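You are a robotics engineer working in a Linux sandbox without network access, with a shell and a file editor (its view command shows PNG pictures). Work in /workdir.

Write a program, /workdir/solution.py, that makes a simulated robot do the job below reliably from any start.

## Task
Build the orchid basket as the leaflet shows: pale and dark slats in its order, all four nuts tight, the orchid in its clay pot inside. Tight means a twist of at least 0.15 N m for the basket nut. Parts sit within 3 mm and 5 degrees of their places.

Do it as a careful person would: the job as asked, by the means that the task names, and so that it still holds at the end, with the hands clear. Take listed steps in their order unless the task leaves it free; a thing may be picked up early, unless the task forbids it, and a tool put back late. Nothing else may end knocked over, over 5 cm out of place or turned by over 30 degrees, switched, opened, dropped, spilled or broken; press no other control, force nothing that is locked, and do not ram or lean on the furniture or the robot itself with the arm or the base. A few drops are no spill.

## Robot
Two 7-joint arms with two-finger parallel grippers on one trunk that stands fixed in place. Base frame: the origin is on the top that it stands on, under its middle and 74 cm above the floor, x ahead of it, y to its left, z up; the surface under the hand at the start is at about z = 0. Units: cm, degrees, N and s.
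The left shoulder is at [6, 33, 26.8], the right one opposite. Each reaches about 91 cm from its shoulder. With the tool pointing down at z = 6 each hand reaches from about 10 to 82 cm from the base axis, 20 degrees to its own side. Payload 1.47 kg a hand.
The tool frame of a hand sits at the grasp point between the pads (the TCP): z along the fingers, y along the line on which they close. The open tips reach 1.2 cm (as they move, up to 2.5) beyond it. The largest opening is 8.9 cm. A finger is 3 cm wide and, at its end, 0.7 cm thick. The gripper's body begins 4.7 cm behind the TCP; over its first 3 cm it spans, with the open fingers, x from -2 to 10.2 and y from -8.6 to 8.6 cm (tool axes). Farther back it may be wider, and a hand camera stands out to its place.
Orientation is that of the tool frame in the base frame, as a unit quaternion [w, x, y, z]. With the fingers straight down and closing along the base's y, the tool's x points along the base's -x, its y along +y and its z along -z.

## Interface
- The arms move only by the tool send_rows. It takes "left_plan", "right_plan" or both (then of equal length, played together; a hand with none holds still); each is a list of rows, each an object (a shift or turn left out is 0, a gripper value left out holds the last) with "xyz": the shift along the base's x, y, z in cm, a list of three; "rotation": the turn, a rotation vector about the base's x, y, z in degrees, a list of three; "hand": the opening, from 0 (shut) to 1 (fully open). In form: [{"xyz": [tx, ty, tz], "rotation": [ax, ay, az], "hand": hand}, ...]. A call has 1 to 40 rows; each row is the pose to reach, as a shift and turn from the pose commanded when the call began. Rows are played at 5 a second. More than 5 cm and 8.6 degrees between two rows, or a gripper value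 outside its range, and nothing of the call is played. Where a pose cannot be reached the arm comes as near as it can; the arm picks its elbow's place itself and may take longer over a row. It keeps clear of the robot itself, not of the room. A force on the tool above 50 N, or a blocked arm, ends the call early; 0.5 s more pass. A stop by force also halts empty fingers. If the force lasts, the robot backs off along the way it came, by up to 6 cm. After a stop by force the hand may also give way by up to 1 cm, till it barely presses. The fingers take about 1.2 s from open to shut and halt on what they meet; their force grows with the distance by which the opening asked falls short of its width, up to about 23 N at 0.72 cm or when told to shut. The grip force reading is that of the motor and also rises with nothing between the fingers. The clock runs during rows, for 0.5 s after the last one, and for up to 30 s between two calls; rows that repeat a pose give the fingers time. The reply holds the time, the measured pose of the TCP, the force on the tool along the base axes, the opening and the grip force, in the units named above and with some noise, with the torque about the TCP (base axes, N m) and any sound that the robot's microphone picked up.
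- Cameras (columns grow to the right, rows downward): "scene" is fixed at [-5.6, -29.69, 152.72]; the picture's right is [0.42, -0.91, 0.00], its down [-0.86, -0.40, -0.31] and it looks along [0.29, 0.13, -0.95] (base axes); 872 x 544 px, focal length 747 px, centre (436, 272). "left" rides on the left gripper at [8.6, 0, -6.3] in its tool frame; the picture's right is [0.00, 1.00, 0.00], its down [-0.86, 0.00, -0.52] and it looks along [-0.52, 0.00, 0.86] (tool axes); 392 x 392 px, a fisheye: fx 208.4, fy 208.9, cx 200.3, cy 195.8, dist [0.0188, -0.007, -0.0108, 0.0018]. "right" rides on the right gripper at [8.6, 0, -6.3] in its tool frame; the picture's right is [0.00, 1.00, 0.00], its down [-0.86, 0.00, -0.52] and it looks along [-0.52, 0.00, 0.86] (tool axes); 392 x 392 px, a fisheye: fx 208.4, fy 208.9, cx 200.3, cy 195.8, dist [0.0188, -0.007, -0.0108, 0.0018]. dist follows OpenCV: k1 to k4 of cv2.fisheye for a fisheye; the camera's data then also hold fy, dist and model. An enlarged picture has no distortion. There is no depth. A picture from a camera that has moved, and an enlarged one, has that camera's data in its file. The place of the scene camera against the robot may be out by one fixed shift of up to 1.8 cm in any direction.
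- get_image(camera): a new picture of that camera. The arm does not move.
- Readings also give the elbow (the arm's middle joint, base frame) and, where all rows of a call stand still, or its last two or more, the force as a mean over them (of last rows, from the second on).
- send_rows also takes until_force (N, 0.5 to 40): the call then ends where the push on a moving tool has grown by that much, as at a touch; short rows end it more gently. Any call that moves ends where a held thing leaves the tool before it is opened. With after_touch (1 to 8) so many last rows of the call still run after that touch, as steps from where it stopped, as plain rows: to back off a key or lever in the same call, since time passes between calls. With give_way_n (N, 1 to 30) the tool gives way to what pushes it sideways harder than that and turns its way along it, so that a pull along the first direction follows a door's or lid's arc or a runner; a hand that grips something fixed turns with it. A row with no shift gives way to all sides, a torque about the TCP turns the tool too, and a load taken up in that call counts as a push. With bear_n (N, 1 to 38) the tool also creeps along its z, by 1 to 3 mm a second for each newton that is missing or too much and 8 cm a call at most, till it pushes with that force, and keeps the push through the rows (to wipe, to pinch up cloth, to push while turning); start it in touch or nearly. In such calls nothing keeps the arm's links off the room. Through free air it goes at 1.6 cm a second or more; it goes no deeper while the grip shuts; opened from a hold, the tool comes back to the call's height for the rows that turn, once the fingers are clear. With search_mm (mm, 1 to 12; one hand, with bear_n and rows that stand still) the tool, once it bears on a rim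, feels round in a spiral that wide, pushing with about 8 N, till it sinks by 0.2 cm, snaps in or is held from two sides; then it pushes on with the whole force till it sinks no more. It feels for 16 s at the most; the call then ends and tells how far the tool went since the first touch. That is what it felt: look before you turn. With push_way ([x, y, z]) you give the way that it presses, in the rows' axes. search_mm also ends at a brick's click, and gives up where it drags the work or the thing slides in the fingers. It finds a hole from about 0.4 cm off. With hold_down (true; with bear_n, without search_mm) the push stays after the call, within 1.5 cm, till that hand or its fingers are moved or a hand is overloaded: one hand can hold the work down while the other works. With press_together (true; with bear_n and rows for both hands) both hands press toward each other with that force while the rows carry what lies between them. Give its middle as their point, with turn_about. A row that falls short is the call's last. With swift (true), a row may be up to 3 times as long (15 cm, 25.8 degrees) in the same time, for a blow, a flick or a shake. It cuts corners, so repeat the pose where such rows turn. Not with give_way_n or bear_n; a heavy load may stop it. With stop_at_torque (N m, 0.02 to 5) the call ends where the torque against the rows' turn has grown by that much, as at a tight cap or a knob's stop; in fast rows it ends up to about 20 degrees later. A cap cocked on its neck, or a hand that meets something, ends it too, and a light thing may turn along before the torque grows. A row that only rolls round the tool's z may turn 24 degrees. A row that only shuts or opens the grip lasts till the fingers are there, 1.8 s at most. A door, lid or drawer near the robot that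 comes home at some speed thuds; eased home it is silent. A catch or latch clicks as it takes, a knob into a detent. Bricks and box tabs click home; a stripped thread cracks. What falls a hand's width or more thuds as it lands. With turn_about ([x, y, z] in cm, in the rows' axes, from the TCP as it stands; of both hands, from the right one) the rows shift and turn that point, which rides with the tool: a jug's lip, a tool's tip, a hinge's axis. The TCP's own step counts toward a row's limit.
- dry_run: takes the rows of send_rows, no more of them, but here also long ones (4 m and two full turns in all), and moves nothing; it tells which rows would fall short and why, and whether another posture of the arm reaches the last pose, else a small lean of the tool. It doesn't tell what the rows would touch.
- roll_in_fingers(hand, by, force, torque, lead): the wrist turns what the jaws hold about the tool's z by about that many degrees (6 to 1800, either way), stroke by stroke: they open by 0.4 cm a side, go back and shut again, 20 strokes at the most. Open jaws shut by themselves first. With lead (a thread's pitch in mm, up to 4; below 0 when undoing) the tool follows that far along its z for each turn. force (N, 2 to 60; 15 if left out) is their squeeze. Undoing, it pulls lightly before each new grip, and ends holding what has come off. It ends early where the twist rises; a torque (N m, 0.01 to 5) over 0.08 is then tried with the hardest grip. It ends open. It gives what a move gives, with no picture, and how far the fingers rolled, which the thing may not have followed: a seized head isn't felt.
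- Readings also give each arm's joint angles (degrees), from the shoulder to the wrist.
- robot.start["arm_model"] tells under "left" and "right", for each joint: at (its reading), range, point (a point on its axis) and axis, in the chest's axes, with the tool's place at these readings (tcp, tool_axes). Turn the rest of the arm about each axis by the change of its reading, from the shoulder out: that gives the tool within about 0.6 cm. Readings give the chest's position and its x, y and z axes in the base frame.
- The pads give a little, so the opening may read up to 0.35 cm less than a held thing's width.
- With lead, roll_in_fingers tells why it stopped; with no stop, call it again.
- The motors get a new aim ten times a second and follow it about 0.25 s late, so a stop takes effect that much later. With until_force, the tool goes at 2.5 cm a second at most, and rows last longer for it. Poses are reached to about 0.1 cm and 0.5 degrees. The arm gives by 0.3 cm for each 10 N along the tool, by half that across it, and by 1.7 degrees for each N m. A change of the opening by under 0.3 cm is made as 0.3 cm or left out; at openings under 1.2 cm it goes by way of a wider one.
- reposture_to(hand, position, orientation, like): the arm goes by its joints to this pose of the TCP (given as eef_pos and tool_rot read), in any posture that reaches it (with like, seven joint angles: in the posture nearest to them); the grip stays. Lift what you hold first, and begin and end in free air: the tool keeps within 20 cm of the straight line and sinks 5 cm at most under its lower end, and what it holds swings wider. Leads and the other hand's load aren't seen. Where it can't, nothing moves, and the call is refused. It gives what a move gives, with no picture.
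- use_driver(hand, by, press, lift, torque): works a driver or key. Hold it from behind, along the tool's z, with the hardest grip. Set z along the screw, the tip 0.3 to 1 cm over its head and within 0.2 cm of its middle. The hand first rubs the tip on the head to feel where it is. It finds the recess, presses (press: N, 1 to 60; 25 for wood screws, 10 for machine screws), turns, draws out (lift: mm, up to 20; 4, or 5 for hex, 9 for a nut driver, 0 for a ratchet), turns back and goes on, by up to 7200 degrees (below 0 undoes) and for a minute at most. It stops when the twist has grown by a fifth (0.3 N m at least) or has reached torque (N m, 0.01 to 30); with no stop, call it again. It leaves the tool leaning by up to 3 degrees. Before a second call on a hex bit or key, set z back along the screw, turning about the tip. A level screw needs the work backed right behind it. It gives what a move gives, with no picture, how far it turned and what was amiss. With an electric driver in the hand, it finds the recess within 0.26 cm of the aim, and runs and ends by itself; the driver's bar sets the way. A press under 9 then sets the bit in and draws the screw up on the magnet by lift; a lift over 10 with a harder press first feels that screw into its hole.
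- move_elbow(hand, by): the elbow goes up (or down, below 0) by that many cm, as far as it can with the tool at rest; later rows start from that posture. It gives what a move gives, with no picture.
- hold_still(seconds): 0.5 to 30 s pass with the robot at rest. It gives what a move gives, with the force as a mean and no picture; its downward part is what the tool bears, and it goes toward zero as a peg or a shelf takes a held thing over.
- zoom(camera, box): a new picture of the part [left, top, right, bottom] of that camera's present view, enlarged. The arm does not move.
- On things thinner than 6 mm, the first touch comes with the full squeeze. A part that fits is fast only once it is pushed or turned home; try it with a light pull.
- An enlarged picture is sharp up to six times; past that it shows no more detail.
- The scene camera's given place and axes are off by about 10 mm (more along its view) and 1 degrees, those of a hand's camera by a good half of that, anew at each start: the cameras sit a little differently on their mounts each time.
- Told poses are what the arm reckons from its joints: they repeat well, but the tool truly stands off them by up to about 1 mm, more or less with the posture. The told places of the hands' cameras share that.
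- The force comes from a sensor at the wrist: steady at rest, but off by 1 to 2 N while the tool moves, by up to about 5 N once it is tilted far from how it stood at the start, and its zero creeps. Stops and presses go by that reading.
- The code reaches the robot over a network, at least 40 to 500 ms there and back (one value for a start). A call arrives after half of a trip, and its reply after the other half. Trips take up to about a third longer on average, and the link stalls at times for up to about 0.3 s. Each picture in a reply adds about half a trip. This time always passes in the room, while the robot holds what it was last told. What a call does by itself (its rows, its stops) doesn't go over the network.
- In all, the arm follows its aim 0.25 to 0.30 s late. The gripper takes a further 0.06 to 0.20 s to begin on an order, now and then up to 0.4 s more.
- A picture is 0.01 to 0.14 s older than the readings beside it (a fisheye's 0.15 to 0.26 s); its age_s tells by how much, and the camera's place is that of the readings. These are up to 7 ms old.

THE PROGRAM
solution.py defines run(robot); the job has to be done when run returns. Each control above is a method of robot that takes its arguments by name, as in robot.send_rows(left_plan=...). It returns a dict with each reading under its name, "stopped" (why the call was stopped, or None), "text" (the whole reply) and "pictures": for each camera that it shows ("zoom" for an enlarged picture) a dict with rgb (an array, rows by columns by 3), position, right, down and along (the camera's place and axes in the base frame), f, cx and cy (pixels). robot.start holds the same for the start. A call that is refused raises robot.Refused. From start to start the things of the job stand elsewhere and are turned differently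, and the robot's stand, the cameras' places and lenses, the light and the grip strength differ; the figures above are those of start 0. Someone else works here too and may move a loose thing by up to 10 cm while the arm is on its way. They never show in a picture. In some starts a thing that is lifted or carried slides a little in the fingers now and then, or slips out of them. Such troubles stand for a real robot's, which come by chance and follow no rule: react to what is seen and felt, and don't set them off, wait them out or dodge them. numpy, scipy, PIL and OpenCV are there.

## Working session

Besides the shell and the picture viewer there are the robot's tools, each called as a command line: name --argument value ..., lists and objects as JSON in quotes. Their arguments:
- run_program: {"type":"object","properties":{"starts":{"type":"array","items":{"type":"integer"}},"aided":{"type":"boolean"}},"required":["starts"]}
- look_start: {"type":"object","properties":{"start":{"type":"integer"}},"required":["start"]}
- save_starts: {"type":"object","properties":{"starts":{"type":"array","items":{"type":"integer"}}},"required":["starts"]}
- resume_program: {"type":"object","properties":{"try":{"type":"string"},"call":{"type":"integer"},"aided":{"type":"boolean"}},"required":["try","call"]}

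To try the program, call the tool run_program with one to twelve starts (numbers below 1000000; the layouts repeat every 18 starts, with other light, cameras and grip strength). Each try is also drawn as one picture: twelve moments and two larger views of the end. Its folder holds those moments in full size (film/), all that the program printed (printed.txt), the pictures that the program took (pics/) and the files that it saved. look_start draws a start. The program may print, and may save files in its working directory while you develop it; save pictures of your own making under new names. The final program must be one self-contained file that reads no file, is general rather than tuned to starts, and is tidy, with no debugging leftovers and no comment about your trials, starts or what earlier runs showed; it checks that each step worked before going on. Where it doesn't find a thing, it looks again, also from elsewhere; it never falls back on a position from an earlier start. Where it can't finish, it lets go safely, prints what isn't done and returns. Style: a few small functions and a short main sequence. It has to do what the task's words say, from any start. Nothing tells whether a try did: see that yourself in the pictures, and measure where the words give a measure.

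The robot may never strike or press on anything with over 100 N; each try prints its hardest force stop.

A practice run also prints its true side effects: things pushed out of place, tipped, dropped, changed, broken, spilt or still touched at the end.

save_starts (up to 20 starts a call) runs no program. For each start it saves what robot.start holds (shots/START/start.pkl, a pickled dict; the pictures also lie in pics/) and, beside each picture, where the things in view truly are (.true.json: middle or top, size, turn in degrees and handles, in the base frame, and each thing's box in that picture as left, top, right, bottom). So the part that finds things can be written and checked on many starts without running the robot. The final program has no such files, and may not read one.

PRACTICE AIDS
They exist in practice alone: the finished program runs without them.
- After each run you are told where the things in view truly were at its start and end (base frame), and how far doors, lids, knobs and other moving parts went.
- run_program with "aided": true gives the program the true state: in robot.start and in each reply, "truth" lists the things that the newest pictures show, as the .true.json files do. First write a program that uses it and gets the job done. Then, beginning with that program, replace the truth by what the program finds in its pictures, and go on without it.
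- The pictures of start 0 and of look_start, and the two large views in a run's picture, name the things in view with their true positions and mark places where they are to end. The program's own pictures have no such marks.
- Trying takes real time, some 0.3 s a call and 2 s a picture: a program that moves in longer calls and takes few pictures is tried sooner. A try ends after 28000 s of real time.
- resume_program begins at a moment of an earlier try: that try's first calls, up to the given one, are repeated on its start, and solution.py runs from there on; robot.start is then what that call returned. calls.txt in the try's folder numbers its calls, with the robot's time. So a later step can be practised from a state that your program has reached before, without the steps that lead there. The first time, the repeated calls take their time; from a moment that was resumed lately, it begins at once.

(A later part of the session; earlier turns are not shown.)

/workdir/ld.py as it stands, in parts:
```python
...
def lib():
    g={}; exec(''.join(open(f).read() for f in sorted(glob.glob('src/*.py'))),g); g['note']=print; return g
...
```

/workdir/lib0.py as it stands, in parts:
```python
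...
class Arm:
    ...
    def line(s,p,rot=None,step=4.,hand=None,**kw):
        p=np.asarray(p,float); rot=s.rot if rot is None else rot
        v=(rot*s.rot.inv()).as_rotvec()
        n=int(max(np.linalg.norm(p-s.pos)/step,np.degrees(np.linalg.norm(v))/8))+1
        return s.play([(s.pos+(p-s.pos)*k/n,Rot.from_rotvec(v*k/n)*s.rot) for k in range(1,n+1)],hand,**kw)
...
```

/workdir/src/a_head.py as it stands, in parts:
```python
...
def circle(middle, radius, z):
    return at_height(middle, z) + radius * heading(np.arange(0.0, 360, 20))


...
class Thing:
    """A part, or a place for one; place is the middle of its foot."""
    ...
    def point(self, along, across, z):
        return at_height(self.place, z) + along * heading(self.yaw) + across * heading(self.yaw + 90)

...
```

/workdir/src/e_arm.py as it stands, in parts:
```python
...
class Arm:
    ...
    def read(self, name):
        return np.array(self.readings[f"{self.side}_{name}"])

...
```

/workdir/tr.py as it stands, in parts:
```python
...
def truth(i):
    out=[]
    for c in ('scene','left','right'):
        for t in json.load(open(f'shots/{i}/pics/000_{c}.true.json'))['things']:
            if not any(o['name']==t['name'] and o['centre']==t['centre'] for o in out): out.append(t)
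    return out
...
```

```bash
cd /workdir && cat src/f_table.py src/g_job.py
```

```text
# ---------------------------------------------------------------- what lies where

def surface(thing):
    """Points on the top of a loose thing, with some room round the tall ones."""
    if thing.kind in LAYERS:
        return grid(thing.place, SLAT_LENGTH / 2, SLAT_WIDTH / 2, 0.98, SLAT_HEIGHT, thing.yaw).reshape(-1, 3)
    if thing.kind == "nut":
        return circle(thing.place, NUT_RADIUS + 0.1, NUT_HEIGHT)
    if thing.kind == "pot":
        return circle(thing.place, POT_RADIUS + 0.5, POT_HEIGHT + 0.5)
    plant = grid(thing.point(1.5, 0, 0), 9, 3, 1.5, STAND_TOP + ORCHID_TOP + 0.5, thing.yaw)
    return np.r_[plant.reshape(-1, 3), circle(thing.place, STAND_RADIUS, 6.0)]


class Table:
    """What has been seen on the table so far."""

    def __init__(self, arms):
        self.arms = arms
        self.things, self.leaflet, self.missed = [], [], []
        self.basket, self.stack, self.capped = None, FLOOR_TOP, []
        self.sides = [min(arm.shoulder[1] for arm in arms) - 9, max(arm.shoulder[1] for arm in arms) + 14]

    def of_kind(self, kind):
        return [thing for thing in self.things if thing.kind == kind]

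    def follow_basket(self, plan):
        """Finds the bare floor by its outline, and the growing basket by its rods."""
        for found in plan.floors() if self.stack == FLOOR_TOP else [find_rods(plan.view, self.basket, self.capped, 11.0)]:
            if self.basket is None:
                self.basket = found
            elif found.score > 0.25 and plan.covers(found) and gap(found.place, self.basket.place) > 1.0:
                note("   basket follows", found.place, found.yaw, found.score)
                self.basket = replace(found, yaw=self.basket.yaw + wrap(found.yaw - self.basket.yaw, 90))

    def take_in(self, view):
        """Brings the map up to date with a picture taken with an empty hand."""
        plan = Plan(view)
        span = [*plan.table_span(), *self.sides]
        self.sides = [min(span), max(span)]
        self.arms[0].wall = self.sides[1] - 1
        self.leaflet += [edge for edge in plan.leaflet_edge() if all(gap(edge, known) > 2 for known in self.leaflet)]
        self.follow_basket(plan)
        if self.basket is not None:
            plan.hidden = [self.basket.box(FLOOR_HALF + 0.5, self.stack)]
        found = plan.slats("pale") + plan.slats("dark") + plan.nuts() + plan.pots() + plan.orchids()
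        found = [thing for thing in found if self.basket is None or max(map(abs, self.basket.local(thing.place))) > FLOOR_HALF]
        self.things = [old for old in self.things if old.kind in ("pot", "orchid") or not plan.covers(old)]
        for new in found:
            same = [old for old in self.of_kind(new.kind) if new.kind in ("pot", "orchid") or gap(old.place, new.place) < 2]
            if not same or plan.covers(new):
                self.things = [old for old in self.things if old not in same] + [new]
        return found

    def obstacles(self, without=()):
        """Points that a hand has to keep clear of."""
        parts = [surface(thing) for thing in self.things if thing not in without]
        for z in (2.0, 12.0, 22.0, 32.0):
            parts += [circle(arm.shoulder, 6.5, z) for arm in self.arms]
            parts += [grid((40, y), 40, 0, 1.5, z)[:, 0] for y in (self.sides[0] - 3, self.sides[1] + 2)]
        for edge, back in product(self.leaflet, np.arange(0.0, 18, 1.5)):
            parts.append(grid(edge + [back, 0, 0], 0, 4.5, 1.5, 1.25 * back + 1)[0])
        if self.basket is not None and self.basket not in without:
            parts.append(grid(self.basket.place, FLOOR_HALF, FLOOR_HALF, 1.0, self.stack + 0.3, self.basket.yaw).reshape(-1, 3))
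            parts += [circle(self.basket.point(*corner, 0), 1.0, ROD_TOP + 1) for corner in CORNERS]
            parts.append(circle(self.basket.place, POT_RADIUS + 0.5, FLOOR_TOP + POT_HEIGHT + 0.5))
        return np.concatenate(parts)

    def rest_pose(self, arm):
        """Where an arm waits: turned outward as far as the table's side allows, with its elbow out of the way."""
        aside = np.clip((arm.outward * (self.sides[arm.outward > 0] - arm.shoulder[1]) - 12) / 36, -0.1, 0.85)
        azimuth = arm.outward * np.degrees(np.arcsin(aside))
        return Pose(at_height(arm.shoulder + (20 + 19 * aside) * heading(azimuth), 34), azimuth)

    def effort(self, arm, pose, kind, obstacles):
        """How awkward it is for an arm to come down to this pose; infinite if it can't."""
        grasp = GRASPS[kind]
        other = next(other for other in self.arms if other is not arm)
        top = pose.drawn_to(grasp.travel)
        apart = min(min(gap(pose.place, body), gap(top.place, body), gap(top.place + 10 * heading(pose.yaw), body) + 4)
                    for body in (other.shoulder, self.rest_pose(other).place))
        if apart < 20 or not (arm.reaches(pose) and arm.reaches(top)):
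            return np.inf
        room = clearance(pose, grasp.opening, obstacles)
        if room < 0.1:
            return np.inf
        misses = sum(1 + 5 * (abs(wrap(pose.yaw - old.yaw)) + abs(pose.lean - old.lean) < 10)
                     for user, old in self.missed if user is arm and gap(old.place, pose.place) < 4)
        risks = misses + 3 * ramp(room, 1.2, 0) + 14 * ramp(apart, 26, 20)
        return risks + abs(gap(pose.place, arm.shoulder) - 40) / 20 + (arm.twist(pose) / 110) ** 2


# ---------------------------------------------------------------- fetching parts

@dataclass
class Errand:
    """Which arm takes which part and how; goal is its place in the basket's frame, or None if it has to be passed on."""
    cost: float
    arm: Arm = None
    thing: Thing = None
    hold: Pose = None
    goal: Thing = None

    @property
    def held(self):
        return self.arm.holds(self.thing.kind)

    @property
    def grasp(self):
        return GRASPS[self.thing.kind]


def holds_for(kind):
    grasp = GRASPS[kind]
    for offset, lean, yaw in product(grasp.offsets, grasp.leans, (0, 180) if grasp.turns == 1 else (0,)):
        tilt = np.sin(np.radians(lean))
        yield Pose(np.array([offset, 0, grasp.height + 1.2 * abs(tilt)]) - 2 * tilt * heading(yaw), yaw, lean)


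def is_fit_to_use(hold, kind):
    """Whether a part can go into the basket as it is held."""
    return -3.3 < hold.place[0] < 2.0 and abs(hold.lean) < (5 if kind == "nut" else 16)


class Hands:
    """Both arms, of which one works at a time."""

    def __init__(self, robot):
        readings = dict(robot.start)
        self.arms = [Arm(robot, side, readings) for side in ("left", "right")]
        self.table = Table(self.arms)
        self.errand = None
        for arm in self.arms:
            if arm.side in robot.start["pictures"]:
                self.table.take_in(View(robot.start["pictures"][arm.side], arm.mount))

    def use(self, arm):
        for other in self.arms:
            if other is not arm and not other.is_at(self.table.rest_pose(other), 3):
                other.swing(self.table.rest_pose(other))
        return arm

    def survey(self, round_number=0):
        """Looks over the whole table; each round does so from other places."""
        shift, yaw = (0, 7, -5)[round_number % 3], (0, 25, -25)[round_number % 3]
        for arm in self.arms:
            self.use(arm)
            rows = [30 + shift, 49 + shift / 2]
            for y in np.arange(9.0 + shift, 75, 21):
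                limit = arm.outward * self.table.sides[arm.outward > 0] - 16
                for x in rows:
                    pose = Pose(np.array([x, arm.outward * min(y, limit), 35]), yaw)
                    if arm.reaches(pose) and arm.swing(pose):
                        self.table.take_in(arm.look())
                if y > arm.outward * self.table.sides[arm.outward > 0] - 24:
                    break
                rows.reverse()

    def calibrate(self, arm):
        """Finds how an arm's camera sits by looking at the slats from five poses."""
        slats = np.array([thing.place for thing in self.table.things if thing.kind in LAYERS]).reshape(-1, 3)
        obstacles, sites = self.table.obstacles(), []
        for site in grid((36, arm.shoulder[1]), 15, 33, 3, 0).reshape(-1, 3):
            azimuth = bearing(site - arm.shoulder)
            poses = [Pose(at_height(site, z), azimuth + twist)
                     for twist, z in ((-90, 17), (0, 26), (0, 16), (0, 9), (90, 17))]
            sites.append((ramp(gap(slats, site), 20, 8).sum(), poses))
        tries = 0
        self.use(arm).grip(SLAT_GRASP.opening)
        for _, poses in sorted(sites, key=lambda site: -site[0]):
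            if tries < 3 and all(self.table.effort(arm, pose, "pale", obstacles) < 2.0 for pose in poses):
                views, tries = [], tries + 1
                for pose in poses:
                    if (arm.is_at(pose.at(arm.pose.place[2]), 1) or arm.swing(pose.at(TRAVEL))) and arm.feel(pose, rest=2):
                        views.append(arm.look())
                mount = fit_mount(views)
                if mount is not None:
                    arm.mount = mount
                    return
        raise Failed(f"the {arm.side} camera could not be calibrated")

    def delivery(self, arm, hold, goals, obstacles):
        """The least effort with which a part in this hold gets to one of the goals, and that goal."""
        if not is_fit_to_use(hold, goals[0].kind):
            return np.inf, None
        efforts = [self.table.effort(arm, self.table.basket.locate(goal).hand(hold), goal.kind, obstacles) + goal.score
                   for goal in goals]
        return min(efforts) + 0.4 * abs(hold.lean), goals[np.argmin(efforts)]

    def plan(self, things, goals):
        """The easiest way to take one of these things; parts that lie in the basket's way go first."""
        best, kind = Errand(np.inf), goals[0].kind
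        around = self.table.obstacles([self.table.basket, *things])
        nearby = {thing: self.table.obstacles([thing]) for thing in things}
        ways = [(*self.delivery(arm, hold, goals, around), arm, hold) for arm, hold in product(self.arms, holds_for(kind))]
        relay = min(way[0] for way in ways) + (np.inf if kind == "orchid" else 10)
        for effort, goal, arm, hold in ways:
            base = min(effort, relay) + 0.35 * abs(hold.place[0]) + 0.15 * abs(hold.lean)
            for thing in things:
                cost = base + 0.6 * min(gap(thing.place, self.table.basket.place), 22)
                for turned in thing.turned() if cost < best.cost else []:
                    total = cost + self.table.effort(arm, turned.hand(hold), kind, nearby[thing])
                    if total < best.cost:
                        best = Errand(total, arm, turned, hold, goal if effort < relay else None)
        return best

    def pick(self, errand):
        """Measures a part from close by and lifts it. True if it is in the hand."""
        arm, pose = self.use(errand.arm), errand.thing.hand(errand.hold)
        above = pose.place[2] + 7.5
        arm.grip(errand.grasp.opening)
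        if arm.swing(pose.drawn_to(TRAVEL)) and arm.feel(pose.drawn_to(above), rest=2):
            thing = measure(arm.look(), errand.thing)
            if thing is not None:
                errand.thing, pose = thing, thing.hand(errand.hold)
                if arm.settle(pose.drawn_to(above - 1)) and arm.feel(pose):
                    arm.grip(errand.grasp.squeeze)
                    if errand.held:
                        self.errand = errand
                        self.table.things = [old for old in self.table.things if gap(old.place, thing.place) > 1.5]
                    else:
                        arm.grip(errand.grasp.opening)
            else:
                note("   not measured")
        if errand.held:
            arm.move(arm.pose.at(arm.pose.place[2] + 7), 2.0)
        arm.rise(errand.grasp.travel)
        note("   pick", errand.thing.kind, arm.side, pose.place, "yaw", wrap(pose.yaw), "tw", arm.twist(pose), "hold", errand.hold.place[0], errand.hold.lean, "cost", errand.cost, "w", arm.width, errand.goal is not None)
        if not errand.held:
            self.table.missed.append((arm, pose))
        return errand.held

    def put_down(self, errand, spot):
        arm, pose = errand.arm, spot.hand(errand.hold)
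        note("   put down", spot.place, spot.yaw)
        if arm.swing(pose.at(errand.grasp.travel)) and errand.held:
            arm.feel(pose.at(pose.place[2] + 7))
            arm.feel(pose.at(pose.place[2] - 0.3))
            if errand.held and arm.is_at(pose, 2.5):
                arm.grip(errand.grasp.opening)
                self.table.things.append(spot)
        arm.rise(TRAVEL)

    def free_spot(self, errand, goals):
        """A clear spot on the table from which a held part can be brought to a goal."""
        arm, kind = errand.arm, errand.thing.kind
        obstacles = self.table.obstacles()
        nearest = cKDTree(obstacles[:, :2])
        places = grid((36, np.mean(self.table.sides)), 16, 44, 2, 0).reshape(-1, 3)
        spots = [Thing(kind, place, yaw) for place in places for yaw in ((0, 45, 90, 135) if kind in LAYERS else (0,))]
        room = [min(nearest.query(surface(spot)[:, :2])[0].min(), 6) for spot in spots]
        for number in np.argsort([gap(spot.place, self.table.basket.place) / 30 - free for spot, free in zip(spots, room)]):
            if room[number] > 2:
                efforts = {spot: self.table.effort(arm, spot.hand(errand.hold), kind, obstacles) for spot in spots[number].turned()}
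                spot = min(efforts, key=efforts.get)
                if efforts[spot] < 5 and self.plan([spot], goals).goal is not None:
                    return spot
        raise Failed(f"there is no free spot to pass the {kind} part on")

    def fetch(self, goals):
        """Picks up a part for one of these places, passing it on over the table where that is needed."""
        kind, surveys = goals[0].kind, 0
        for _ in range(12):
            errand = self.plan(self.table.of_kind(kind), goals)
            if errand.arm is None:
                surveys += 1
                if surveys > 3:
                    break
                self.survey(surveys)
                continue
            arm, pose = self.use(errand.arm), errand.thing.hand(errand.hold)
            arm.swing(pose.drawn_to(errand.grasp.travel))
            found = self.table.take_in(arm.look())
            errand = self.plan([thing for thing in found if thing.kind == kind and gap(thing.place, errand.thing.place) < 2.5], goals)
            if errand.arm is None:
                note("   not there")
                self.table.missed.append((arm, pose))
            elif self.pick(errand):
                if errand.goal is not None:
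                    return errand
                self.put_down(errand, self.free_spot(errand, goals))
        raise Failed(f"no {kind} part could be picked up")

    def locate_basket(self, arm, pose, aside=0.0):
        """Measures the basket from above its middle, with the hand turned and as high as in pose."""
        table = self.table
        for back, shift in ((4.5, 0), (4.5, 1.5), (1.5, -1.5), (4.5, 0), (7.5, 3.0)):
            arm.swing(replace(pose, place=Thing("", table.basket.place, pose.yaw).point(-back, aside + shift, pose.place[2])))
            view = arm.look()
            rough = find_rods(view, table.basket, table.capped, 11.0)
            note("   basket", rough.place[:2], rough.yaw, rough.score)
            if rough.score > 0.15:
                in_place, table.basket = gap(rough.place, table.basket.place) < 2.5, rough
                exact = fit_rods(arm.zoom(view, rough.box(ROD_OFFSET + 2, ROD_TOP)[1::2]), rough, CORNERS, table.capped)
                note("   basket", exact.place[:2], exact.yaw, exact.score)
                if in_place and exact.score > 0.5:
                    table.basket = exact
                    return view
        raise Failed("the basket's rods are not to be seen")

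    def pose_for(self, errand, foot=None, aside=0.0):
        """The hand's pose with its part at the goal; or over it, with the part's foot at some height."""
        goal = self.table.basket.locate(errand.goal)
        return replace(goal, place=goal.point(0, aside, foot or goal.place[2])).hand(errand.hold)

    def aim(self, errand, hole, aside):
        """Hovers by the goal and measures the held part and the rod for its hole in one picture. True if both showed."""
        arm, kind = errand.arm, errand.thing.kind
        self.locate_basket(arm, self.pose_for(errand).at(TRAVEL))
        hover = self.pose_for(errand, ROD_TOP + (2.5 if kind == "nut" else 1.7), aside)
        if not (errand.held and arm.swing(hover.at(TRAVEL)) and arm.feel(hover, rest=2)):
            return False
        view = arm.look()
        hold, whole = fit_hold(view, arm.pose, find_hold(view, arm.pose, errand.hold, kind), kind, (0.01 if kind == "nut" else 1, 2))
        corner = errand.goal.point(hole, 0, 0)[:2]
        round_hole = carried(arm.pose, hold, Thing(kind, np.array([hole + 0.2, 0])).box(1.9, SLAT_HEIGHT))
        close = arm.zoom(view, np.r_[round_hole, circle(self.table.basket.point(*corner, 0), 0.9, ROD_TOP - 0.7)])
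        first = hold
        hold, near = fit_hold(close, arm.pose, hold, kind, (0.01, 2 if kind == "nut" else 0.01))
        basket = fit_rods(close, self.table.basket, [corner], [])
        note("   aim", first.place, whole, hold.place, hold.yaw, hold.lean, near, "rod", (basket.point(*corner, 0) - self.table.basket.point(*corner, 0))[:2], basket.score)
        if min(whole, near) > 0.55:
            errand.hold = hold
        if basket.score > 0.5:
            self.table.basket = basket
        return min(whole, near) > 0.55 and is_fit_to_use(hold, kind)

    def let_go(self):
        if self.errand is not None and self.errand.held:
            self.put_down(self.errand, self.errand.thing)
        self.use(None)
```

```bash
cd /workdir && cat src/h_steps.py dev.py t17.py exp11.py ld.py tr.py
```

```text
# ---------------------------------------------------------------- the steps of the leaflet

def assemble(hands, goals, insert, is_in_place):
    """Fetches a part and inserts it, until a look shows it in its place."""
    for _ in range(4):
        errand = hands.fetch(goals)
        for attempt in range(4):
            if errand.held and is_fit_to_use(errand.hold, errand.thing.kind):
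                insert(hands, errand, attempt)
                errand.arm.move(errand.arm.pose.at(errand.grasp.travel), 3.0)
        if errand.held:
            hands.table.missed.append((errand.arm, hands.pose_for(errand)))
            hands.put_down(errand, errand.thing)
        elif is_in_place(hands, errand):
            return
    raise Failed(f"the {goals[0].kind} part does not go into its place")


def study_floor(hands):
    if hands.table.basket is None:
        raise Failed("the basket's floor is not to be seen")
    basket = hands.table.basket
    arm = hands.use(min(hands.arms, key=lambda arm: abs(gap(arm.shoulder, basket.place) - 40)))
    azimuth = bearing(basket.place - arm.shoulder)
    view = hands.locate_basket(arm, Pose(at_height(basket.place, TRAVEL), azimuth + wrap(basket.yaw - azimuth, 90)))
    hands.table.basket = along_grain(view, hands.table.basket)


def lower_pot(hands, errand, attempt):
    arm = errand.arm
    hands.locate_basket(arm, hands.pose_for(errand).at(errand.grasp.travel))
    seat = hands.pose_for(errand)
    above = hands.pose_for(errand, FLOOR_TOP + 1.5)
    if errand.held and arm.swing(seat.at(errand.grasp.travel)) and arm.feel(above) and arm.settle(above):
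        arm.look()
        arm.feel(seat.at(seat.place[2] - 0.6), step=0.25)
        note("   pot seated", arm.pose.place - seat.place)
        if arm.is_at(seat, 0.3):
            arm.grip(errand.grasp.opening)


def pot_is_seated(hands, errand):
    pots = Plan(hands.locate_basket(errand.arm, hands.pose_for(errand).at(TRAVEL))).pots(FLOOR_TOP)
    note("   pot is at", [(pot.place - hands.table.basket.place, pot.score) for pot in pots])
    return any(gap(pot.place, hands.table.basket.place) < 0.7 for pot in pots)


def thread_slat(hands, errand, attempt):
    arm, inward = errand.arm, np.sign(errand.goal.local(np.zeros(2))[1])
    if hands.aim(errand, ROD_OFFSET, 1.9 * inward):
        arm.move(hands.pose_for(errand, ROD_TOP + 1.7))
        if arm.settle(hands.pose_for(errand, ROD_TOP + 0.7)):
            seat = hands.pose_for(errand).place[2]
            for force in (4.0, 6.0, 8.0):
                arm.feel(arm.pose.at(max(seat - 0.5, LOWEST)), force=force)
                note("   low", arm.pose.place[2], "foot", arm.pose.place[2] - errand.hold.place[2], "seat", seat, arm.read("force"), arm.read("wrist_torque"))
                if arm.pose.place[2] < max(seat, LOWEST) + 0.45:
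                    break
            if arm.pose.place[2] < max(seat, LOWEST) + 0.45:
                arm.grip(SLAT_WIDTH + 0.6)


def slat_is_laid(hands, errand):
    errand.arm.swing(hands.pose_for(errand).at(TRAVEL))
    view, goal = errand.arm.look(), hands.table.basket.locate(errand.goal)
    top = grid(goal.place, 4.5, 0.6, 0.3, goal.place[2] + SLAT_HEIGHT, goal.yaw)
    note("   laid", view.sample(top, colour_classes(view.rgb)[goal.kind]).mean())
    return view.sample(top, colour_classes(view.rgb)[goal.kind]).mean() > 0.7


def screw_nut(hands, errand, attempt):
    arm = errand.arm
    if hands.aim(errand, 0.0, 0.0) and arm.settle(hands.pose_for(errand, ROD_TOP + 0.3)):
        started = hands.pose_for(errand, ROD_TOP - 0.45).place[2]
        arm.feel(hands.pose_for(errand, ROD_TOP - 0.9), step=0.2)
        note("   nut foot", arm.pose.place[2] - errand.hold.place[2], arm.read("force"))
        if errand.held and arm.pose.place[2] > started:
            arm.play([{}] * 10, bear_n=8, search_mm=4)
            note("   searched", arm.pose.place[2] - errand.hold.place[2], arm.read("force"))
        if errand.held and arm.pose.place[2] < started and tighten(arm):
            hands.table.capped.append(tuple(errand.goal.place[:2]))


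def tighten(arm):
    """Runs a started nut down until it is tight; one that binds early is taken off again."""
    total, yaw = 0.0, arm.pose.yaw
    for _ in range(10):
        rolled, stop = arm.roll(360.0)
        total += rolled
        if stop:
            break
    note("   rolled", total, stop, "yaw", wrap(arm.pose.yaw - yaw), arm.pose.place, arm.width)
    if stop and "torque asked" in stop and total < 1080:
        arm.roll(-total - 360.0)
    return bool(stop) and "torque asked" in stop and total >= 1080


def nut_is_tight(hands, errand):
    corner = tuple(errand.goal.place[:2])
    view = hands.locate_basket(errand.arm, hands.pose_for(errand).at(TRAVEL))
    note("   nut seen", fit_rods(view, hands.table.basket, [corner], [corner]).score)
    return corner in hands.table.capped


def lower_orchid(hands, errand, attempt):
    arm, over = errand.arm, hands.pose_for(errand).at(errand.grasp.travel)
    hands.locate_basket(arm, over, 11.0 * np.sign(Thing("", over.place, over.yaw).local(arm.shoulder)[1]))
    seat, above = hands.pose_for(errand), hands.pose_for(errand, FLOOR_TOP + POT_HEIGHT + 1.0)
    if errand.held and arm.swing(seat.at(errand.grasp.travel)) and arm.feel(above) and arm.settle(above):
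        arm.feel(seat.at(seat.place[2] - 0.2))
        note("   orchid seated", arm.pose.place - seat.place)
        if arm.pose.place[2] < seat.place[2] + 2.0:
            arm.grip(errand.grasp.opening)


def orchid_stands(hands, errand):
    goal = hands.table.basket.locate(errand.goal)
    orchid = measure(errand.arm.look(), goal)
    note("   orchid is at", orchid and (orchid.place - goal.place, wrap(orchid.yaw - goal.yaw)))
    return orchid is not None and gap(orchid.place, goal.place) < 1.0


def seat_pot(hands):
    assemble(hands, Thing("pot", FLOOR_TOP * UP, 0.0, 0.0).turned(), lower_pot, pot_is_seated)


def lay_slats(hands, layer):
    yaw, foot = 90 * (layer % 2), FLOOR_TOP + layer * SLAT_HEIGHT
    hands.table.stack = foot + SLAT_HEIGHT
    for side in (-90, 90):
        note("layer", layer, side)
        goal = Thing(LAYERS[layer], ROD_OFFSET * heading(yaw + side) + foot * UP, yaw, 0.0)
        assemble(hands, goal.turned(), thread_slat, slat_is_laid)


def fit_nut(hands, corner):
    """Prefers the turns of the hand in which its camera has room to swing with the strokes."""
    note("layer nut", corner)
    basket, grasp = hands.table.basket, GRASPS["nut"]
    obstacles = hands.table.obstacles([basket])
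    goals = Thing("nut", at_height(corner, STACK_TOP)).turned()
    for goal in goals:
        poses = [basket.locate(goal).hand(Pose(grasp.height * UP, turn)) for turn in range(-90, 91, 30)]
        goal.score = 8 * ramp(min(clearance(pose, grasp.opening, obstacles) for pose in poses), 2.0, -2.0)
    assemble(hands, goals, screw_nut, nut_is_tight)


def plant_orchid(hands):
    """The flowers go along the top slats, to the left as in the leaflet."""
    goals = [Thing("orchid", (FLOOR_TOP + POT_BOTTOM) * UP, yaw, 5.0 * (heading(hands.table.basket.yaw + yaw)[1] < 0))
             for yaw in (0.0, 180.0)]
    assemble(hands, goals, lower_orchid, orchid_stands)


def run(robot):
    hands = Hands(robot)
    DEV['hands'] = hands
    try:
        hands.survey()
        report(hands)
        for arm in hands.arms:
            hands.calibrate(arm)
        study_floor(hands)
        seat_pot(hands)
        for layer in range(len(LAYERS)):
            lay_slats(hands, layer)
        for corner in CORNERS:
            fit_nut(hands, corner)
        plant_orchid(hands)
        note("ALL DONE")
    except (Failed, robot.Refused) as trouble:
        note("Not done:", trouble)
    hands.let_go()
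    dump(hands)

# ---- dev harness
import pickle, time
np.set_printoptions(precision=2, suppress=True, linewidth=170)
LOG=[]; TM={}; EL=[]; DEV={}; CALLS=[]
TXT=open('notes.txt','w')
def note(*a):
    a=['%4d #%d'%(DEV.get('t',0),DEV['spy'].n),*[('%.2f'%x if isinstance(x,(float,np.floating)) else x) for x in a]]
    print(*a,file=TXT,flush=True)
    if str(a[1]).startswith(('Not','ALL')): print(*a)
class Spy:
    def __init__(s,robot): s.robot=robot; s.start=robot.start; s.Refused=robot.Refused; s.n=0; s.last=dict(robot.start); DEV['spy']=s
    def __getattr__(s,name):
        def f(**kw):
            import inspect; t0=DEV.get('t',0)
            r=getattr(s.robot,name)(**kw); s.n+=1; s.last.update(r); DEV['t']=s.last['t']; EL.append((s.n,*s.last['left_elbow'],*s.last['left_eef_pos'],*s.last['left_joint angles']))
            TM[name]=TM.get(name,0)+DEV['t']-t0
            CALLS.append(dict(n=s.n,name=name,kw={k:(v if not k.endswith('_plan') else (len(v),v[-1])) for k,v in kw.items()},r={k:v for k,v in r.items() if k not in('pictures','truth','text')}))
            for k,p in r['pictures'].items():
                fr=inspect.stack(0); side=kw['camera']
                if side=='scene': continue
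                arm=fr[1].frame.f_locals.get('self'); fr=fr[1:]
                q={a:b for a,b in p.items() if a!='rgb'}
                LOG.append(dict(q,file='%03d_%s.png'%(s.n,k),n=s.n,tag='/'.join(x.function for x in fr[2:4]),side=side,mount=getattr(arm,'mount',None),pos=s.last[side+'_eef_pos'],quat=s.last[side+'_tool_rot'],width=s.last[side+'_grip_width'],truth=r.get('truth'),dev=dict(DEV.get('info',{}))))
            if r['stopped'] and 'as much as was asked' not in r['stopped']: note('STOP',s.n,name,r['stopped'],s.last['left_eef_pos'],s.last['right_eef_pos'])
            if name=='roll_in_fingers' and 'fingers rolled' not in r: note('KEYS',list(r)); r['fingers rolled']=float(r['text'].split('fingers rolled:')[1].split()[0])
            return r
        return f
def save():
    try: scene_zoom(DEV['spy'],DEV['hands'].table.basket.place+UP*10,13)
    except Exception as e: print('no zoom',e)
    pickle.dump(LOG,open('log.pkl','wb')); pickle.dump(EL,open('el.pkl','wb')); pickle.dump(CALLS,open('calls.pkl','wb')); TXT.close()
    h=DEV.get('hands'); print('max elbow y',max(e[2] for e in EL),'side',h and h.table.sides[1],'cpu',round(time.process_time()),{k:round(v) for k,v in TM.items()})
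def show(a,tag=''):
    p=a.pose; note(tag,'#%d'%DEV['spy'].n,a.side,p.place,'yaw %.1f lean %.1f tw %.0f'%(p.yaw,p.lean,a.twist(p)),'el',a.read('elbow'),'F',a.read('force'),'w',a.width)
def true(name,near):
    T=[t for t in DEV['spy'].last['truth']+DEV['spy'].start['truth'] if name in t['name']]
    t=min(T,key=lambda t:gap(t['centre'],near)); return Thing(name,np.array(t['centre']),t['yaw'])
def scene_zoom(robot,P,half):
    v=View(robot.start['pictures']['scene'],np.zeros(6)) if 'scene' in robot.start['pictures'] else View(robot.get_image(camera='scene')['pictures']['scene'],np.zeros(6))
    q=v.pixel(np.array(P,float)); h=half*v.focal[0]/((np.array(P)-v.eye)@v.axes[:,2])
    return robot.zoom(camera='scene',box=np.clip([q[0]-h*1.6,q[1]-h,q[0]+h*1.6,q[1]+h],0,[872,544,872,544]).tolist())
def nearest_yaw(a,c,y,period=180): az=bearing(c-a.shoulder); return az+wrap(y-az,period)
_run=globals().get('run')
def run(robot):
    robot=Spy(robot)
    try: (globals().get('main') or _run)(robot)
    finally: save()
def report(h):
    T=h.table; note('survey',{k:len(T.of_kind(k)) for k in GRASPS},'sides',np.array(T.sides),'leaflet',np.min(T.leaflet,0)[:2] if T.leaflet else None,np.max(T.leaflet,0)[:2] if T.leaflet else None,'basket',T.basket and (T.basket.place[:2],float(T.basket.yaw)),[(t.kind,t.place[:2],float(t.yaw)) for t in T.things if t.kind in('pot','orchid','nut')])
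def dump(h):
    T=h.table; f=lambda t:(t.kind,t.place.tolist(),float(t.yaw),float(t.score))
    S=dict(things=[f(t) for t in T.things],basket=f(T.basket),leaflet=[list(map(float,e)) for e in T.leaflet],sides=list(map(float,T.sides)),stack=T.stack,capped=[tuple(map(float,c)) for c in T.capped],mounts=[a.mount.tolist() for a in h.arms])
    open('state.txt','w').write(repr(S))
# offline planner test on the true layouts
from ld import *
from tr import truth
import pickle,sys
g=lib(); globals().update(g)
class FR:
    def __init__(s,i): s.start=pickle.load(open(f'shots/{i}/start.pkl','rb')); s.start['pictures']={}
def check(a,p,travel):
    out=[]
    for q in (p,p.drawn_to(travel)):
        j=a.posture(q); P,ax,tcp,_=a.links(j)
        out.append((j[3],P[3][1]+max(8*ax[3][1],0)+5-a.wall if a.side=='left' else -9,np.linalg.norm(tcp-q.place),abs(j[2]),abs(j[6]),j[5]))
    o=np.max(out,0); return o if o[0]>178.3 or o[1]>1 or o[2]>.3 or o[3]>15 or o[4]>160 else None
for i in map(int,sys.argv[1:]):
    h=Hands(FR(i)); T=h.table; W=truth(i); T.sides=[-38,84] if i in(7,17) else [-74.5,49]; h.arms[0].wall=T.sides[1]-1
    for t in W:
        c=np.array(t['centre']); n=t['name']
        if 'floor' in n: T.basket=Thing('basket',at_height(c,0),t['yaw'])
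        elif n=='orchid': T.things.append(Thing('orchid',at_height(c-1.5*heading(t['yaw']+180),.5),t['yaw']+180))
        elif 'pot' in n: T.things.append(Thing('pot',at_height(c,0)))
        else: T.things.append(Thing(n.split()[0],at_height(c,0),t['yaw']))
    seq=[Thing('pot',FLOOR_TOP*UP,0.,0.).turned()]
    for k in range(7):
        for side in(-90,90): yaw=90*(k%2); seq.append(Thing(LAYERS[k],6*heading(yaw+side)+(FLOOR_TOP+1.2*k)*UP,yaw,0.).turned())
    for c in CORNERS: seq.append(Thing('nut',at_height(c,STACK_TOP),0,0.).turned())
    seq.append([Thing('orchid',2.2*UP,y,5.*(heading(T.basket.yaw+y)[1]<0)) for y in(0,180)])
    line=[]
    for goals in seq:
        kind=goals[0].kind; T.stack=max(T.stack,min(goals[0].place[2]+1.2,10.1)) if kind!='pot' else T.stack
        if kind=='nut':
            c=min(h.delivery(a,Pose(3*UP,0),goals,T.obstacles([T.basket]))[0] for a in h.arms); line.append('n%.0f'%c); continue
        if not T.of_kind(kind): line.append('-'); continue
        for _ in range(2):
            e=h.plan(T.of_kind(kind),goals)
            if e.arm is None: line.append('NONE '+kind+str([t.place[:2] for t in T.of_kind(kind)])); break
            s=e.arm.side[0]+'%.0f'%(e.cost-.6*min(gap(e.thing.place,T.basket.place),22))+('/%.0f,%.0f'%(e.hold.place[0],e.hold.lean) if e.hold.lean else '')
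            bad=check(e.arm,e.thing.hand(e.hold),e.grasp.travel)
            if bad is not None: s+=' PICK%s%s'%(e.thing.place[:2].round(),bad.round())
            T.things=[t for t in T.things if gap(t.place,e.thing.place)>1]
            if e.goal is not None:
                bad=check(e.arm,h.pose_for(e),e.grasp.travel); line.append(s+('' if bad is None else ' GOAL%s'%bad.round())+(' flip' if e.goal.score else '')); break
            try: T.things.append(h.free_spot(e,goals)); line.append(s+'>')
            except Failed: line.append(s+' NOSPOT'); break
    print(i,' '.join(line),flush=True)
def txt(r): return ' | '.join(l for l in r['text'].split('\n') if not l.startswith(('left_','right_','chest','t:')))[:600]
def main(robot):
    h=Hands(robot); DEV['hands']=h; T=h.table; L,R=h.arms
    L.mount=np.array([0.3528, -0.3728, 0.4226, -0.6368, -0.0934, -0.0786]); R.mount=np.array([-0.2603, 0.2874, -0.0436, -0.0824, -0.3004, -0.1584])
    h.survey(); study_floor(h); seat_pot(h)
    goals=[Thing('orchid',np.array([0,0,2.2]),0,0.)]
    e=h.plan(T.of_kind('orchid'),goals); a=h.use(e.arm); note('errand',e.cost,e.hold,e.goal)
    a.grip(3.5); a.swing(e.thing.hand(e.hold).at(32)); f=T.take_in(a.look()); e=h.plan([t for t in f if t.kind=='orchid'],goals)
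    a.feel(e.thing.hand(e.hold).at(25),rest=2); v=a.look(); o=measure(v,e.thing); note('orchid',o)
    p=o.hand(e.hold); a.settle(p.at(22)); note('arrived',a.feel(p)); show(a,'at cane'); v=a.look(); a.zoom(v,o.box(2.5,19)[1::2]); scene_zoom(robot,o.place+UP*12,12)
    for w in(1.9,1.6,1.3,1.0,0.7,0.4):
        r=a.call('send_rows',**{a.side+'_plan':[{'hand':w/8.9}]}); f=a.read('grasp_force'); a.call('hold_still',seconds=.5); note('grip',w,a.width,f,a.read('grasp_force'),a.read('force'),txt(r))
        if a.read('grasp_force')>3: break
    v=a.look(); a.zoom(v,o.box(2.5,19)[1::2])
    a.move(a.pose.at(25),1.0); a.rise(32); a.call('hold_still',seconds=.5); show(a,'lifted'); note(a.read('grasp_force'),[t for t in robot.get_image(camera='scene')['truth'] if 'orchid' in t['name']]); v=a.look(); scene_zoom(robot,o.place+UP*22,14)
    g=h.pose_for(e).at(32)
    for aside in(11,-11):
        a.swing(replace(g,place=Thing('',T.basket.place,g.yaw).point(-4.5,aside,32))); v=a.look(); c=a.zoom(v,T.basket.box(8,ROD_TOP)[1::2])
        r=find_rods(c,T.basket,[]); note('basket',fit_rods(c,r,CORNERS,[]),T.basket,measure(v,Thing('pot',T.basket.place+UP*FLOOR_TOP)))
    a.swing(g); a.feel(h.pose_for(e,10.5),rest=2); v=a.look(); scene_zoom(robot,T.basket.place+UP*15,14); note([t for t in robot.last['truth'] if 'orchid' in t['name']])
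    a.feel(h.pose_for(e,1.0)); note('orchid foot',a.pose.place[2]-e.hold.place[2],a.read('force')); a.look()
    a.grip(3.5); a.rise(32); v=a.look(); note('final',measure(v,T.basket.locate(e.goal)),T.basket); scene_zoom(robot,T.basket.place+UP*12,14)
    note([t for t in robot.last['truth'] if 'slat' not in t['name']])
    # second: hard grip test
    o=measure(v,T.basket.locate(e.goal)); p=o.hand(e.hold); a.settle(p.at(25)); a.feel(p); r=a.call('send_rows',**{a.side+'_plan':[{'hand':0}]}); note('hard',txt(r),a.width,a.read('grasp_force'))
    r=a.call('hold_still',seconds=3); note('hard',txt(r),a.width,a.read('grasp_force')); v=a.look(); a.grip(3.5); a.rise(28); v=a.look(); a.zoom(v,o.box(4,19)[1::2]);  note([t for t in robot.last['truth'] if 'orchid' in t['name']])
    h.use(None)
import glob,pickle,cv2,numpy as np
def lib():
    g={}; exec(''.join(open(f).read() for f in sorted(glob.glob('src/*.py'))),g); g['note']=print; return g
def load(run):
    run=glob.glob('runs/%s*'%run)[0]
    L=pickle.load(open(run+'/log.pkl','rb'))
    F=[f for f in sorted(glob.glob(run+'/pics/*.png'),key=lambda f:int(f.split('/')[-1].split('_')[0])) if '/000_' not in f]
    k=0
    for l in L:
        import json
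        while k<len(F):
            f=F[k]; k+=1
            j=f[:-3]+'json'
            try: J=json.load(open(j))
            except Exception: continue
            if np.allclose(J['position'],l['position'],atol=.03) and abs(J['f']-l['f'])<.5: break
        l['file']=f; l['rgb']=cv2.imread(f)[...,::-1]
    return L
np.set_printoptions(precision=2, suppress=True, linewidth=170)
def at(L,*ns): return [min(L,key=lambda l:abs(l['n']-n)) for n in ns]
def draw(v,P=None,s=2,crop=None,g=1.0):
    im=cv2.resize((255*(v.rgb[...,::-1]/255)**g).astype(np.uint8),None,fx=s,fy=s,interpolation=cv2.INTER_CUBIC)
    if P is not None:
        for q in v.pixel(P).reshape(-1,2): cv2.circle(im,tuple(np.round((q+.5)*s-.5).astype(int).tolist()),1,(0,0,255),-1)
    if crop: im=im[int(crop[1]*s):int(crop[3]*s),int(crop[0]*s):int(crop[2]*s)]
    return im
import json,numpy as np
def truth(i):
    out=[]
    for c in ('scene','left','right'):
        for t in json.load(open(f'shots/{i}/pics/000_{c}.true.json'))['things']:
            if not any(o['name']==t['name'] and o['centre']==t['centre'] for o in out): out.append(t)
    return out
if __name__=='__main__':
  for i in range(18):
    T=truth(i)
    print('---',i, {n:sum(t['name']==n for t in T) for n in set(t['name'] for t in T)})
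    for t in T:
        if 'slat' not in t['name']: print('  ',{k:v for k,v in t.items() if k not in('box','tilt')})
    s=np.array([t['centre'][:2] for t in T if 'slat' in t['name']]); print('   slats',s.min(0),s.max(0))
```

View /workdir/start0/pics/000_scene.png

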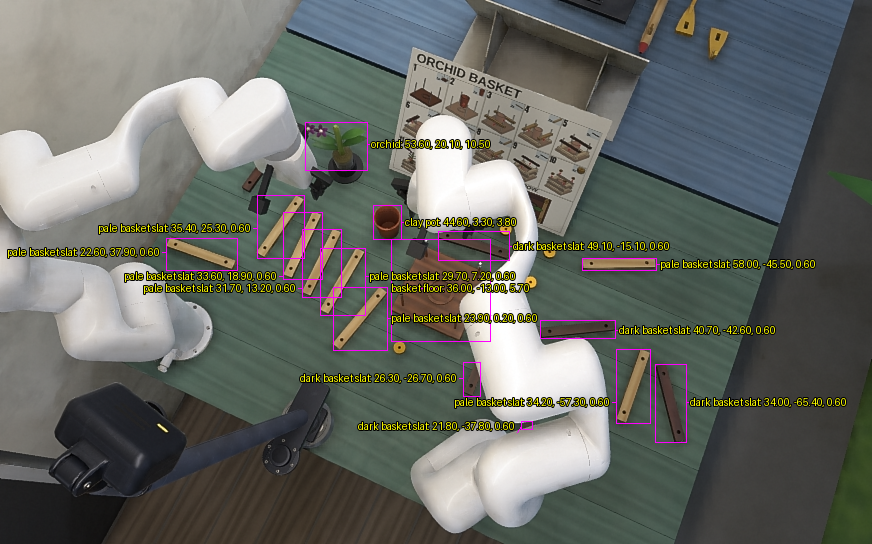

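```bash
cd /workdir && cat runs/020_start26/printed.txt | tail -20; python3 - <<'E'
import pickle,re
t=open('runs/020_start26/notes.txt').read().split('\n')
print(len(t))
print('\n'.join(l[:190] for l in t[:60]))
E
nproc; free -g
```

```text
2568 #921 Not done: no orchid part could be picked up
max elbow y 40.72 side 48.96123507135593 cpu 273 {'reposture_to': 656, 'get_image': 0, 'send_rows': 1181, 'zoom': 0, 'roll_in_fingers': 751}
209
  87 #29 survey {'pale': 8, 'dark': 6, 'nut': 4, 'pot': 1, 'orchid': 1} sides [-75.35  48.94] leaflet [ 53.02 -36.72] [54.73 -1.  ] basket (array([ 18.85, -11.46]), 85.0) [('orchid', array([
 128 #46 mount [-0.12 -0.32  0.1  -0.62  0.21  0.18] 38 14 0.08
 179 #64 mount [ 0.02  0.32  0.35  0.54 -0.17 -0.1 ] 30 11 0.09
 198 #70    basket [ 18.45 -11.96] 0.43 [ 18.43 -11.84] 87.24 0.80
 198 #70 grain 5.20 6.57 87.24
 215 #76    measure pot [43.79  6.9   7.5 ] 0.77
 226 #81    pick pot left [43.79  6.48  7.45] yaw -90.00 tw -54.94 hold 0.42 -12.00 cost 22.25 w 5.76 True
 228 #84    basket [ 18.33 -11.94] 0.46 [ 18.37 -11.84] 87.22 0.72
 249 #93    pot seated [ 0.04 -0.01 -0.01]
 254 #98    basket [ 18.37 -11.94] 0.47 [ 18.4  -11.86] 87.27 0.69
 254 #98    pot is at [(array([ 0.11, -0.15,  0.  ]), np.float32(0.9911438))]
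 254 #98 layer 0 -90
 280 #108    pick pale left [22.46  1.59  2.7 ] yaw -9.05 tw 53.30 hold -2.80 0.00 cost 11.06 w 1.98 True
 282 #111    basket [ 18.4  -11.86] 0.48 [ 18.45 -11.79] 87.27 0.80
 289 #115    aim [-2.73 -0.02  2.84] 0.85 [-2.72 -0.01  2.77] 0.56 0.82 1.00 rod [-0.03 -0.01] 0.70
 298 #119    low 8.63 seat 4.47
 301 #122    laid 1.00
 301 #122 layer 0 90
 332 #136    pick pale right [ 24.24 -65.6    2.7 ] yaw -33.50 tw 27.29 hold 0.00 0.00 cost 14.30 w 1.98 True
 337 #141    basket [ 18.52 -12.2 ] 0.48 [ 18.54 -12.14] 87.67 0.70
 344 #145    aim [0.28 0.04 2.97] 0.76 [0.27 0.06 2.95] -0.09 0.15 1.00 rod [0.06 0.01] 0.85
 349 #148    low 13.94 seat 4.65
 352 #152    basket [ 18.59 -12.13] 0.54 [ 18.52 -12.12] 87.68 0.75
 359 #156    aim [0.29 0.04 2.9 ] 0.71 [0.29 0.06 2.88] 0.05 -0.16 1.00 rod [ 0.07 -0.03] 0.90
 366 #159    low 8.72 seat 4.58
 369 #162    laid 1.00
 369 #162 layer 1 -90
 396 #173    pick pale left [29.33 19.79  2.7 ] yaw 10.75 tw 40.25 hold 0.00 0.00 cost 14.92 w 3.33 True
 419 #182    pick pale left [26.25 11.37  2.7 ] yaw -3.72 tw 43.16 hold 0.00 0.00 cost 15.62 w 1.98 True
 421 #185    basket [ 18.49 -12.05] 0.46 [ 18.43 -11.97] 87.21 0.75
 428 #189    aim [ 0.13 -0.05  3.29] 0.94 [ 0.15 -0.02  3.28] 0.51 -0.03 1.00 rod [ 0.01 -0.  ] 0.95
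 433 #192    low 14.38 seat 6.18
 436 #196    basket [ 18.45 -12.07] 0.45 [ 18.43 -11.98] 87.22 0.84
 443 #200    aim [ 0.15 -0.07  3.32] 0.94 [ 0.15 -0.03  3.28] 0.49 0.26 1.00 rod [-0.    0.04] 1.00
 450 #203    low 8.67 seat 6.18
 454 #206    laid 1.00
 454 #206 layer 1 90
 488 #221 STOP 221 send_rows stopped in row 6 (right hand): the held thing left the tool; the commanded pose is now the measured one [31.07, 32.91, 33.97] [30.14, 6.47, 22.39]
 489 #222    pick pale right [30.12  6.51  2.7 ] yaw 1.72 tw -56.89 hold 0.00 0.00 cost 14.93 w 0.00 True
 519 #234    pick pale right [ 24.61 -52.03   2.7 ] yaw -1.21 tw 44.43 hold 0.00 0.00 cost 15.54 w 1.98 True
 524 #239    basket [ 18.43 -12.15] 0.40 [ 18.38 -12.07] 87.66 0.66
 531 #243    aim [0.14 0.08 2.96] 0.80 [0.15 0.09 2.92] 0.06 0.00 0.83 rod [ 0.01 -0.01] 0.95
 538 #246    low 8.67 seat 5.82
 542 #249    laid 1.00
 542 #249 layer 2 -90
 568 #260    pick dark right [ 32.4  -27.59   2.7 ] yaw -24.97 tw -36.58 hold 0.00 0.00 cost 13.97 w 1.98 True
 570 #263    basket [ 18.6  -12.18] 0.50 [ 18.57 -12.16] 87.66 0.70
 577 #267    aim [0.31 0.04 3.07] 0.80 [0.2  0.05 2.72] -0.18 0.18 0.93 rod [-0.04 -0.02] 0.95
 586 #271    low 8.69 seat 6.82
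 590 #274    laid 1.00
 590 #274 layer 2 90
 619 #287    pick dark right [ 36.31 -17.39   2.7 ] yaw -3.94 tw -31.20 hold 0.00 0.00 cost 12.37 w 1.98 True
 621 #290    basket [ 18.53 -12.18] 0.52 [ 18.55 -12.15] 87.65 0.74
 628 #294    aim [0.3  0.02 3.05] 0.74 [0.16 0.06 2.59] -0.27 0.42 0.97 rod [ 0.04 -0.01] 1.00
 635 #297    low 8.64 seat 6.69
 639 #300    laid 1.00
 639 #300 layer 3 -90
 668 #312    pick dark right [ 46.81 -51.67   2.7 ] yaw 17.88 tw 42.45 hold 0.00 0.00 cost 14.46 w 1.98 True
 672 #316    basket [ 18.48 -12.16] 0.50 [ 18.43 -12.06] 87.60 0.66
 679 #320    aim [0.13 0.08 3.02] 0.79 [0.21 0.09 3.08] 0.10 -0.25 1.00 rod [-0.01 -0.07] 0.90
2
               total        used        free      shared  buff/cache   available
Mem:               3           0           3           0           0           3
Swap:              0           0           0
```

```bash
cd /workdir && time (for i in 4 8 12 15 16 0; do python3 t17.py $i & done; wait)
```

```text
4 r10/0,-12 l1 NONE pale[array([28.9,  7.1]), array([25.8, 11.9]), array([21.7, 16.2]), array([18.3, 22.3]), array([24.2, 35.6]), array([ 33.5, -51.8]), array([ 22.1, -60.8])] r1 r8/0,-12 l2 r10/-3,12 r2 r9/2,-12 l2 r17/2,-12 l3 PICK[22. 16.][175.   0.   0.  22.  40.  80.] l14> r2 r9/0,-12 - n1 ninf n0 n1 r2
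15 r1 l2 r1 l2 l1 r3 r2 r2 r1 l1 l2 PICK[23. 12.][169.   0.   0.  24.  61.  76.] l3 PICK[22. 18.][177.   0.   0.  20.  39.  81.] r8/0,-12 NONE dark[array([ 29.6, -22.7])] NONE dark[array([ 29.6, -22.7])] n0 n0 n1 n0 l2
8 r10/0,-12 r5 r1 r9/0,-12 l1 r1 r1 r8/0,-12 r2 r3 l2 PICK[26. 11.][166.   0.   0.  22.  46.  74.] l13> r5 l15/1,-22> l3 r2 - n0 n0 ninf n1 l14
16 l3 r2 r0 r1 l1 r1 r1 r1 r1 l2 l3 l2 NONE pale[array([40.3,  1.2])] r14/3,-12> r3 - n1 n0 n0 n0 l3
12 l8/0,-12 r2 r1 r2 l1 r1 r8/0,-12 r15/6,-12> r2 r19/6,-22> r1 l2 PICK[28. 12.][166.   0.   0.  22.  53.  73.] l1 l9/0,-12 NONE pale[array([30.1, 49.3])] r14/3,-12> r2 - n0 n0 n1 n0 l1
0 r1 l1 r1 r1 r1 r1 r1 r11/-1,-12 r17/-6,12> r1 l1 l2 l2 l19/-4,35> r1 r15/3,-12> r2 - n0 n0 n1 n0 l2
real	0m6.899s
user	0m13.027s
sys	0m0.312s
```

```bash
cd /workdir && cat > t18.py <<'E'
from ld import *
from tr import truth
import sys
g=lib(); globals().update(g)
ims=[]
for i in range(18):
    S=3.2; im=np.full((int(70*S),int(165*S),3),255,np.uint8)
    px=lambda p:(int((86-p[1])*S),int((68-p[0])*S))
    sides=[-38,84] if i in(7,17) else [-74.5,49]
    for y in sides: cv2.line(im,px((0,y)),px((68,y)),(0,0,0),1)
    for s in((6,33),(6,-33)):
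        cv2.circle(im,px(s),int(6*S),(128,128,128),-1); cv2.circle(im,px(s),int(22.9*S),(200,200,200),1)
    for t in truth(i):
        c=np.array(t['centre']); n=t['name']; T=Thing('',c,t['yaw'])
        if 'floor' in n: cv2.fillConvexPoly(im,np.array([px(T.point(a,b,0)) for a,b in((-8,-8),(8,-8),(8,8),(-8,8))]),(60,100,160))
        elif n=='orchid': cv2.circle(im,px(c),int(3.6*S),(200,0,200),-1)
        elif 'pot' in n: cv2.circle(im,px(c),int(2.9*S),(0,60,230),-1)
        else: cv2.fillConvexPoly(im,np.array([px(T.point(a,b,0)) for a,b in((-7.8,-1),(7.8,-1),(7.8,1),(-7.8,1))]),(90,190,230) if 'pale' in n else (40,30,60))
    cv2.putText(im,str(i),(5,20),0,.7,(0,0,0),2); ims.append(im)
cv2.imwrite('v.png',np.vstack([np.hstack(ims[k:k+3]) for k in range(0,18,3)]))
E
python3 t18.py
```

```text
(no output)
```

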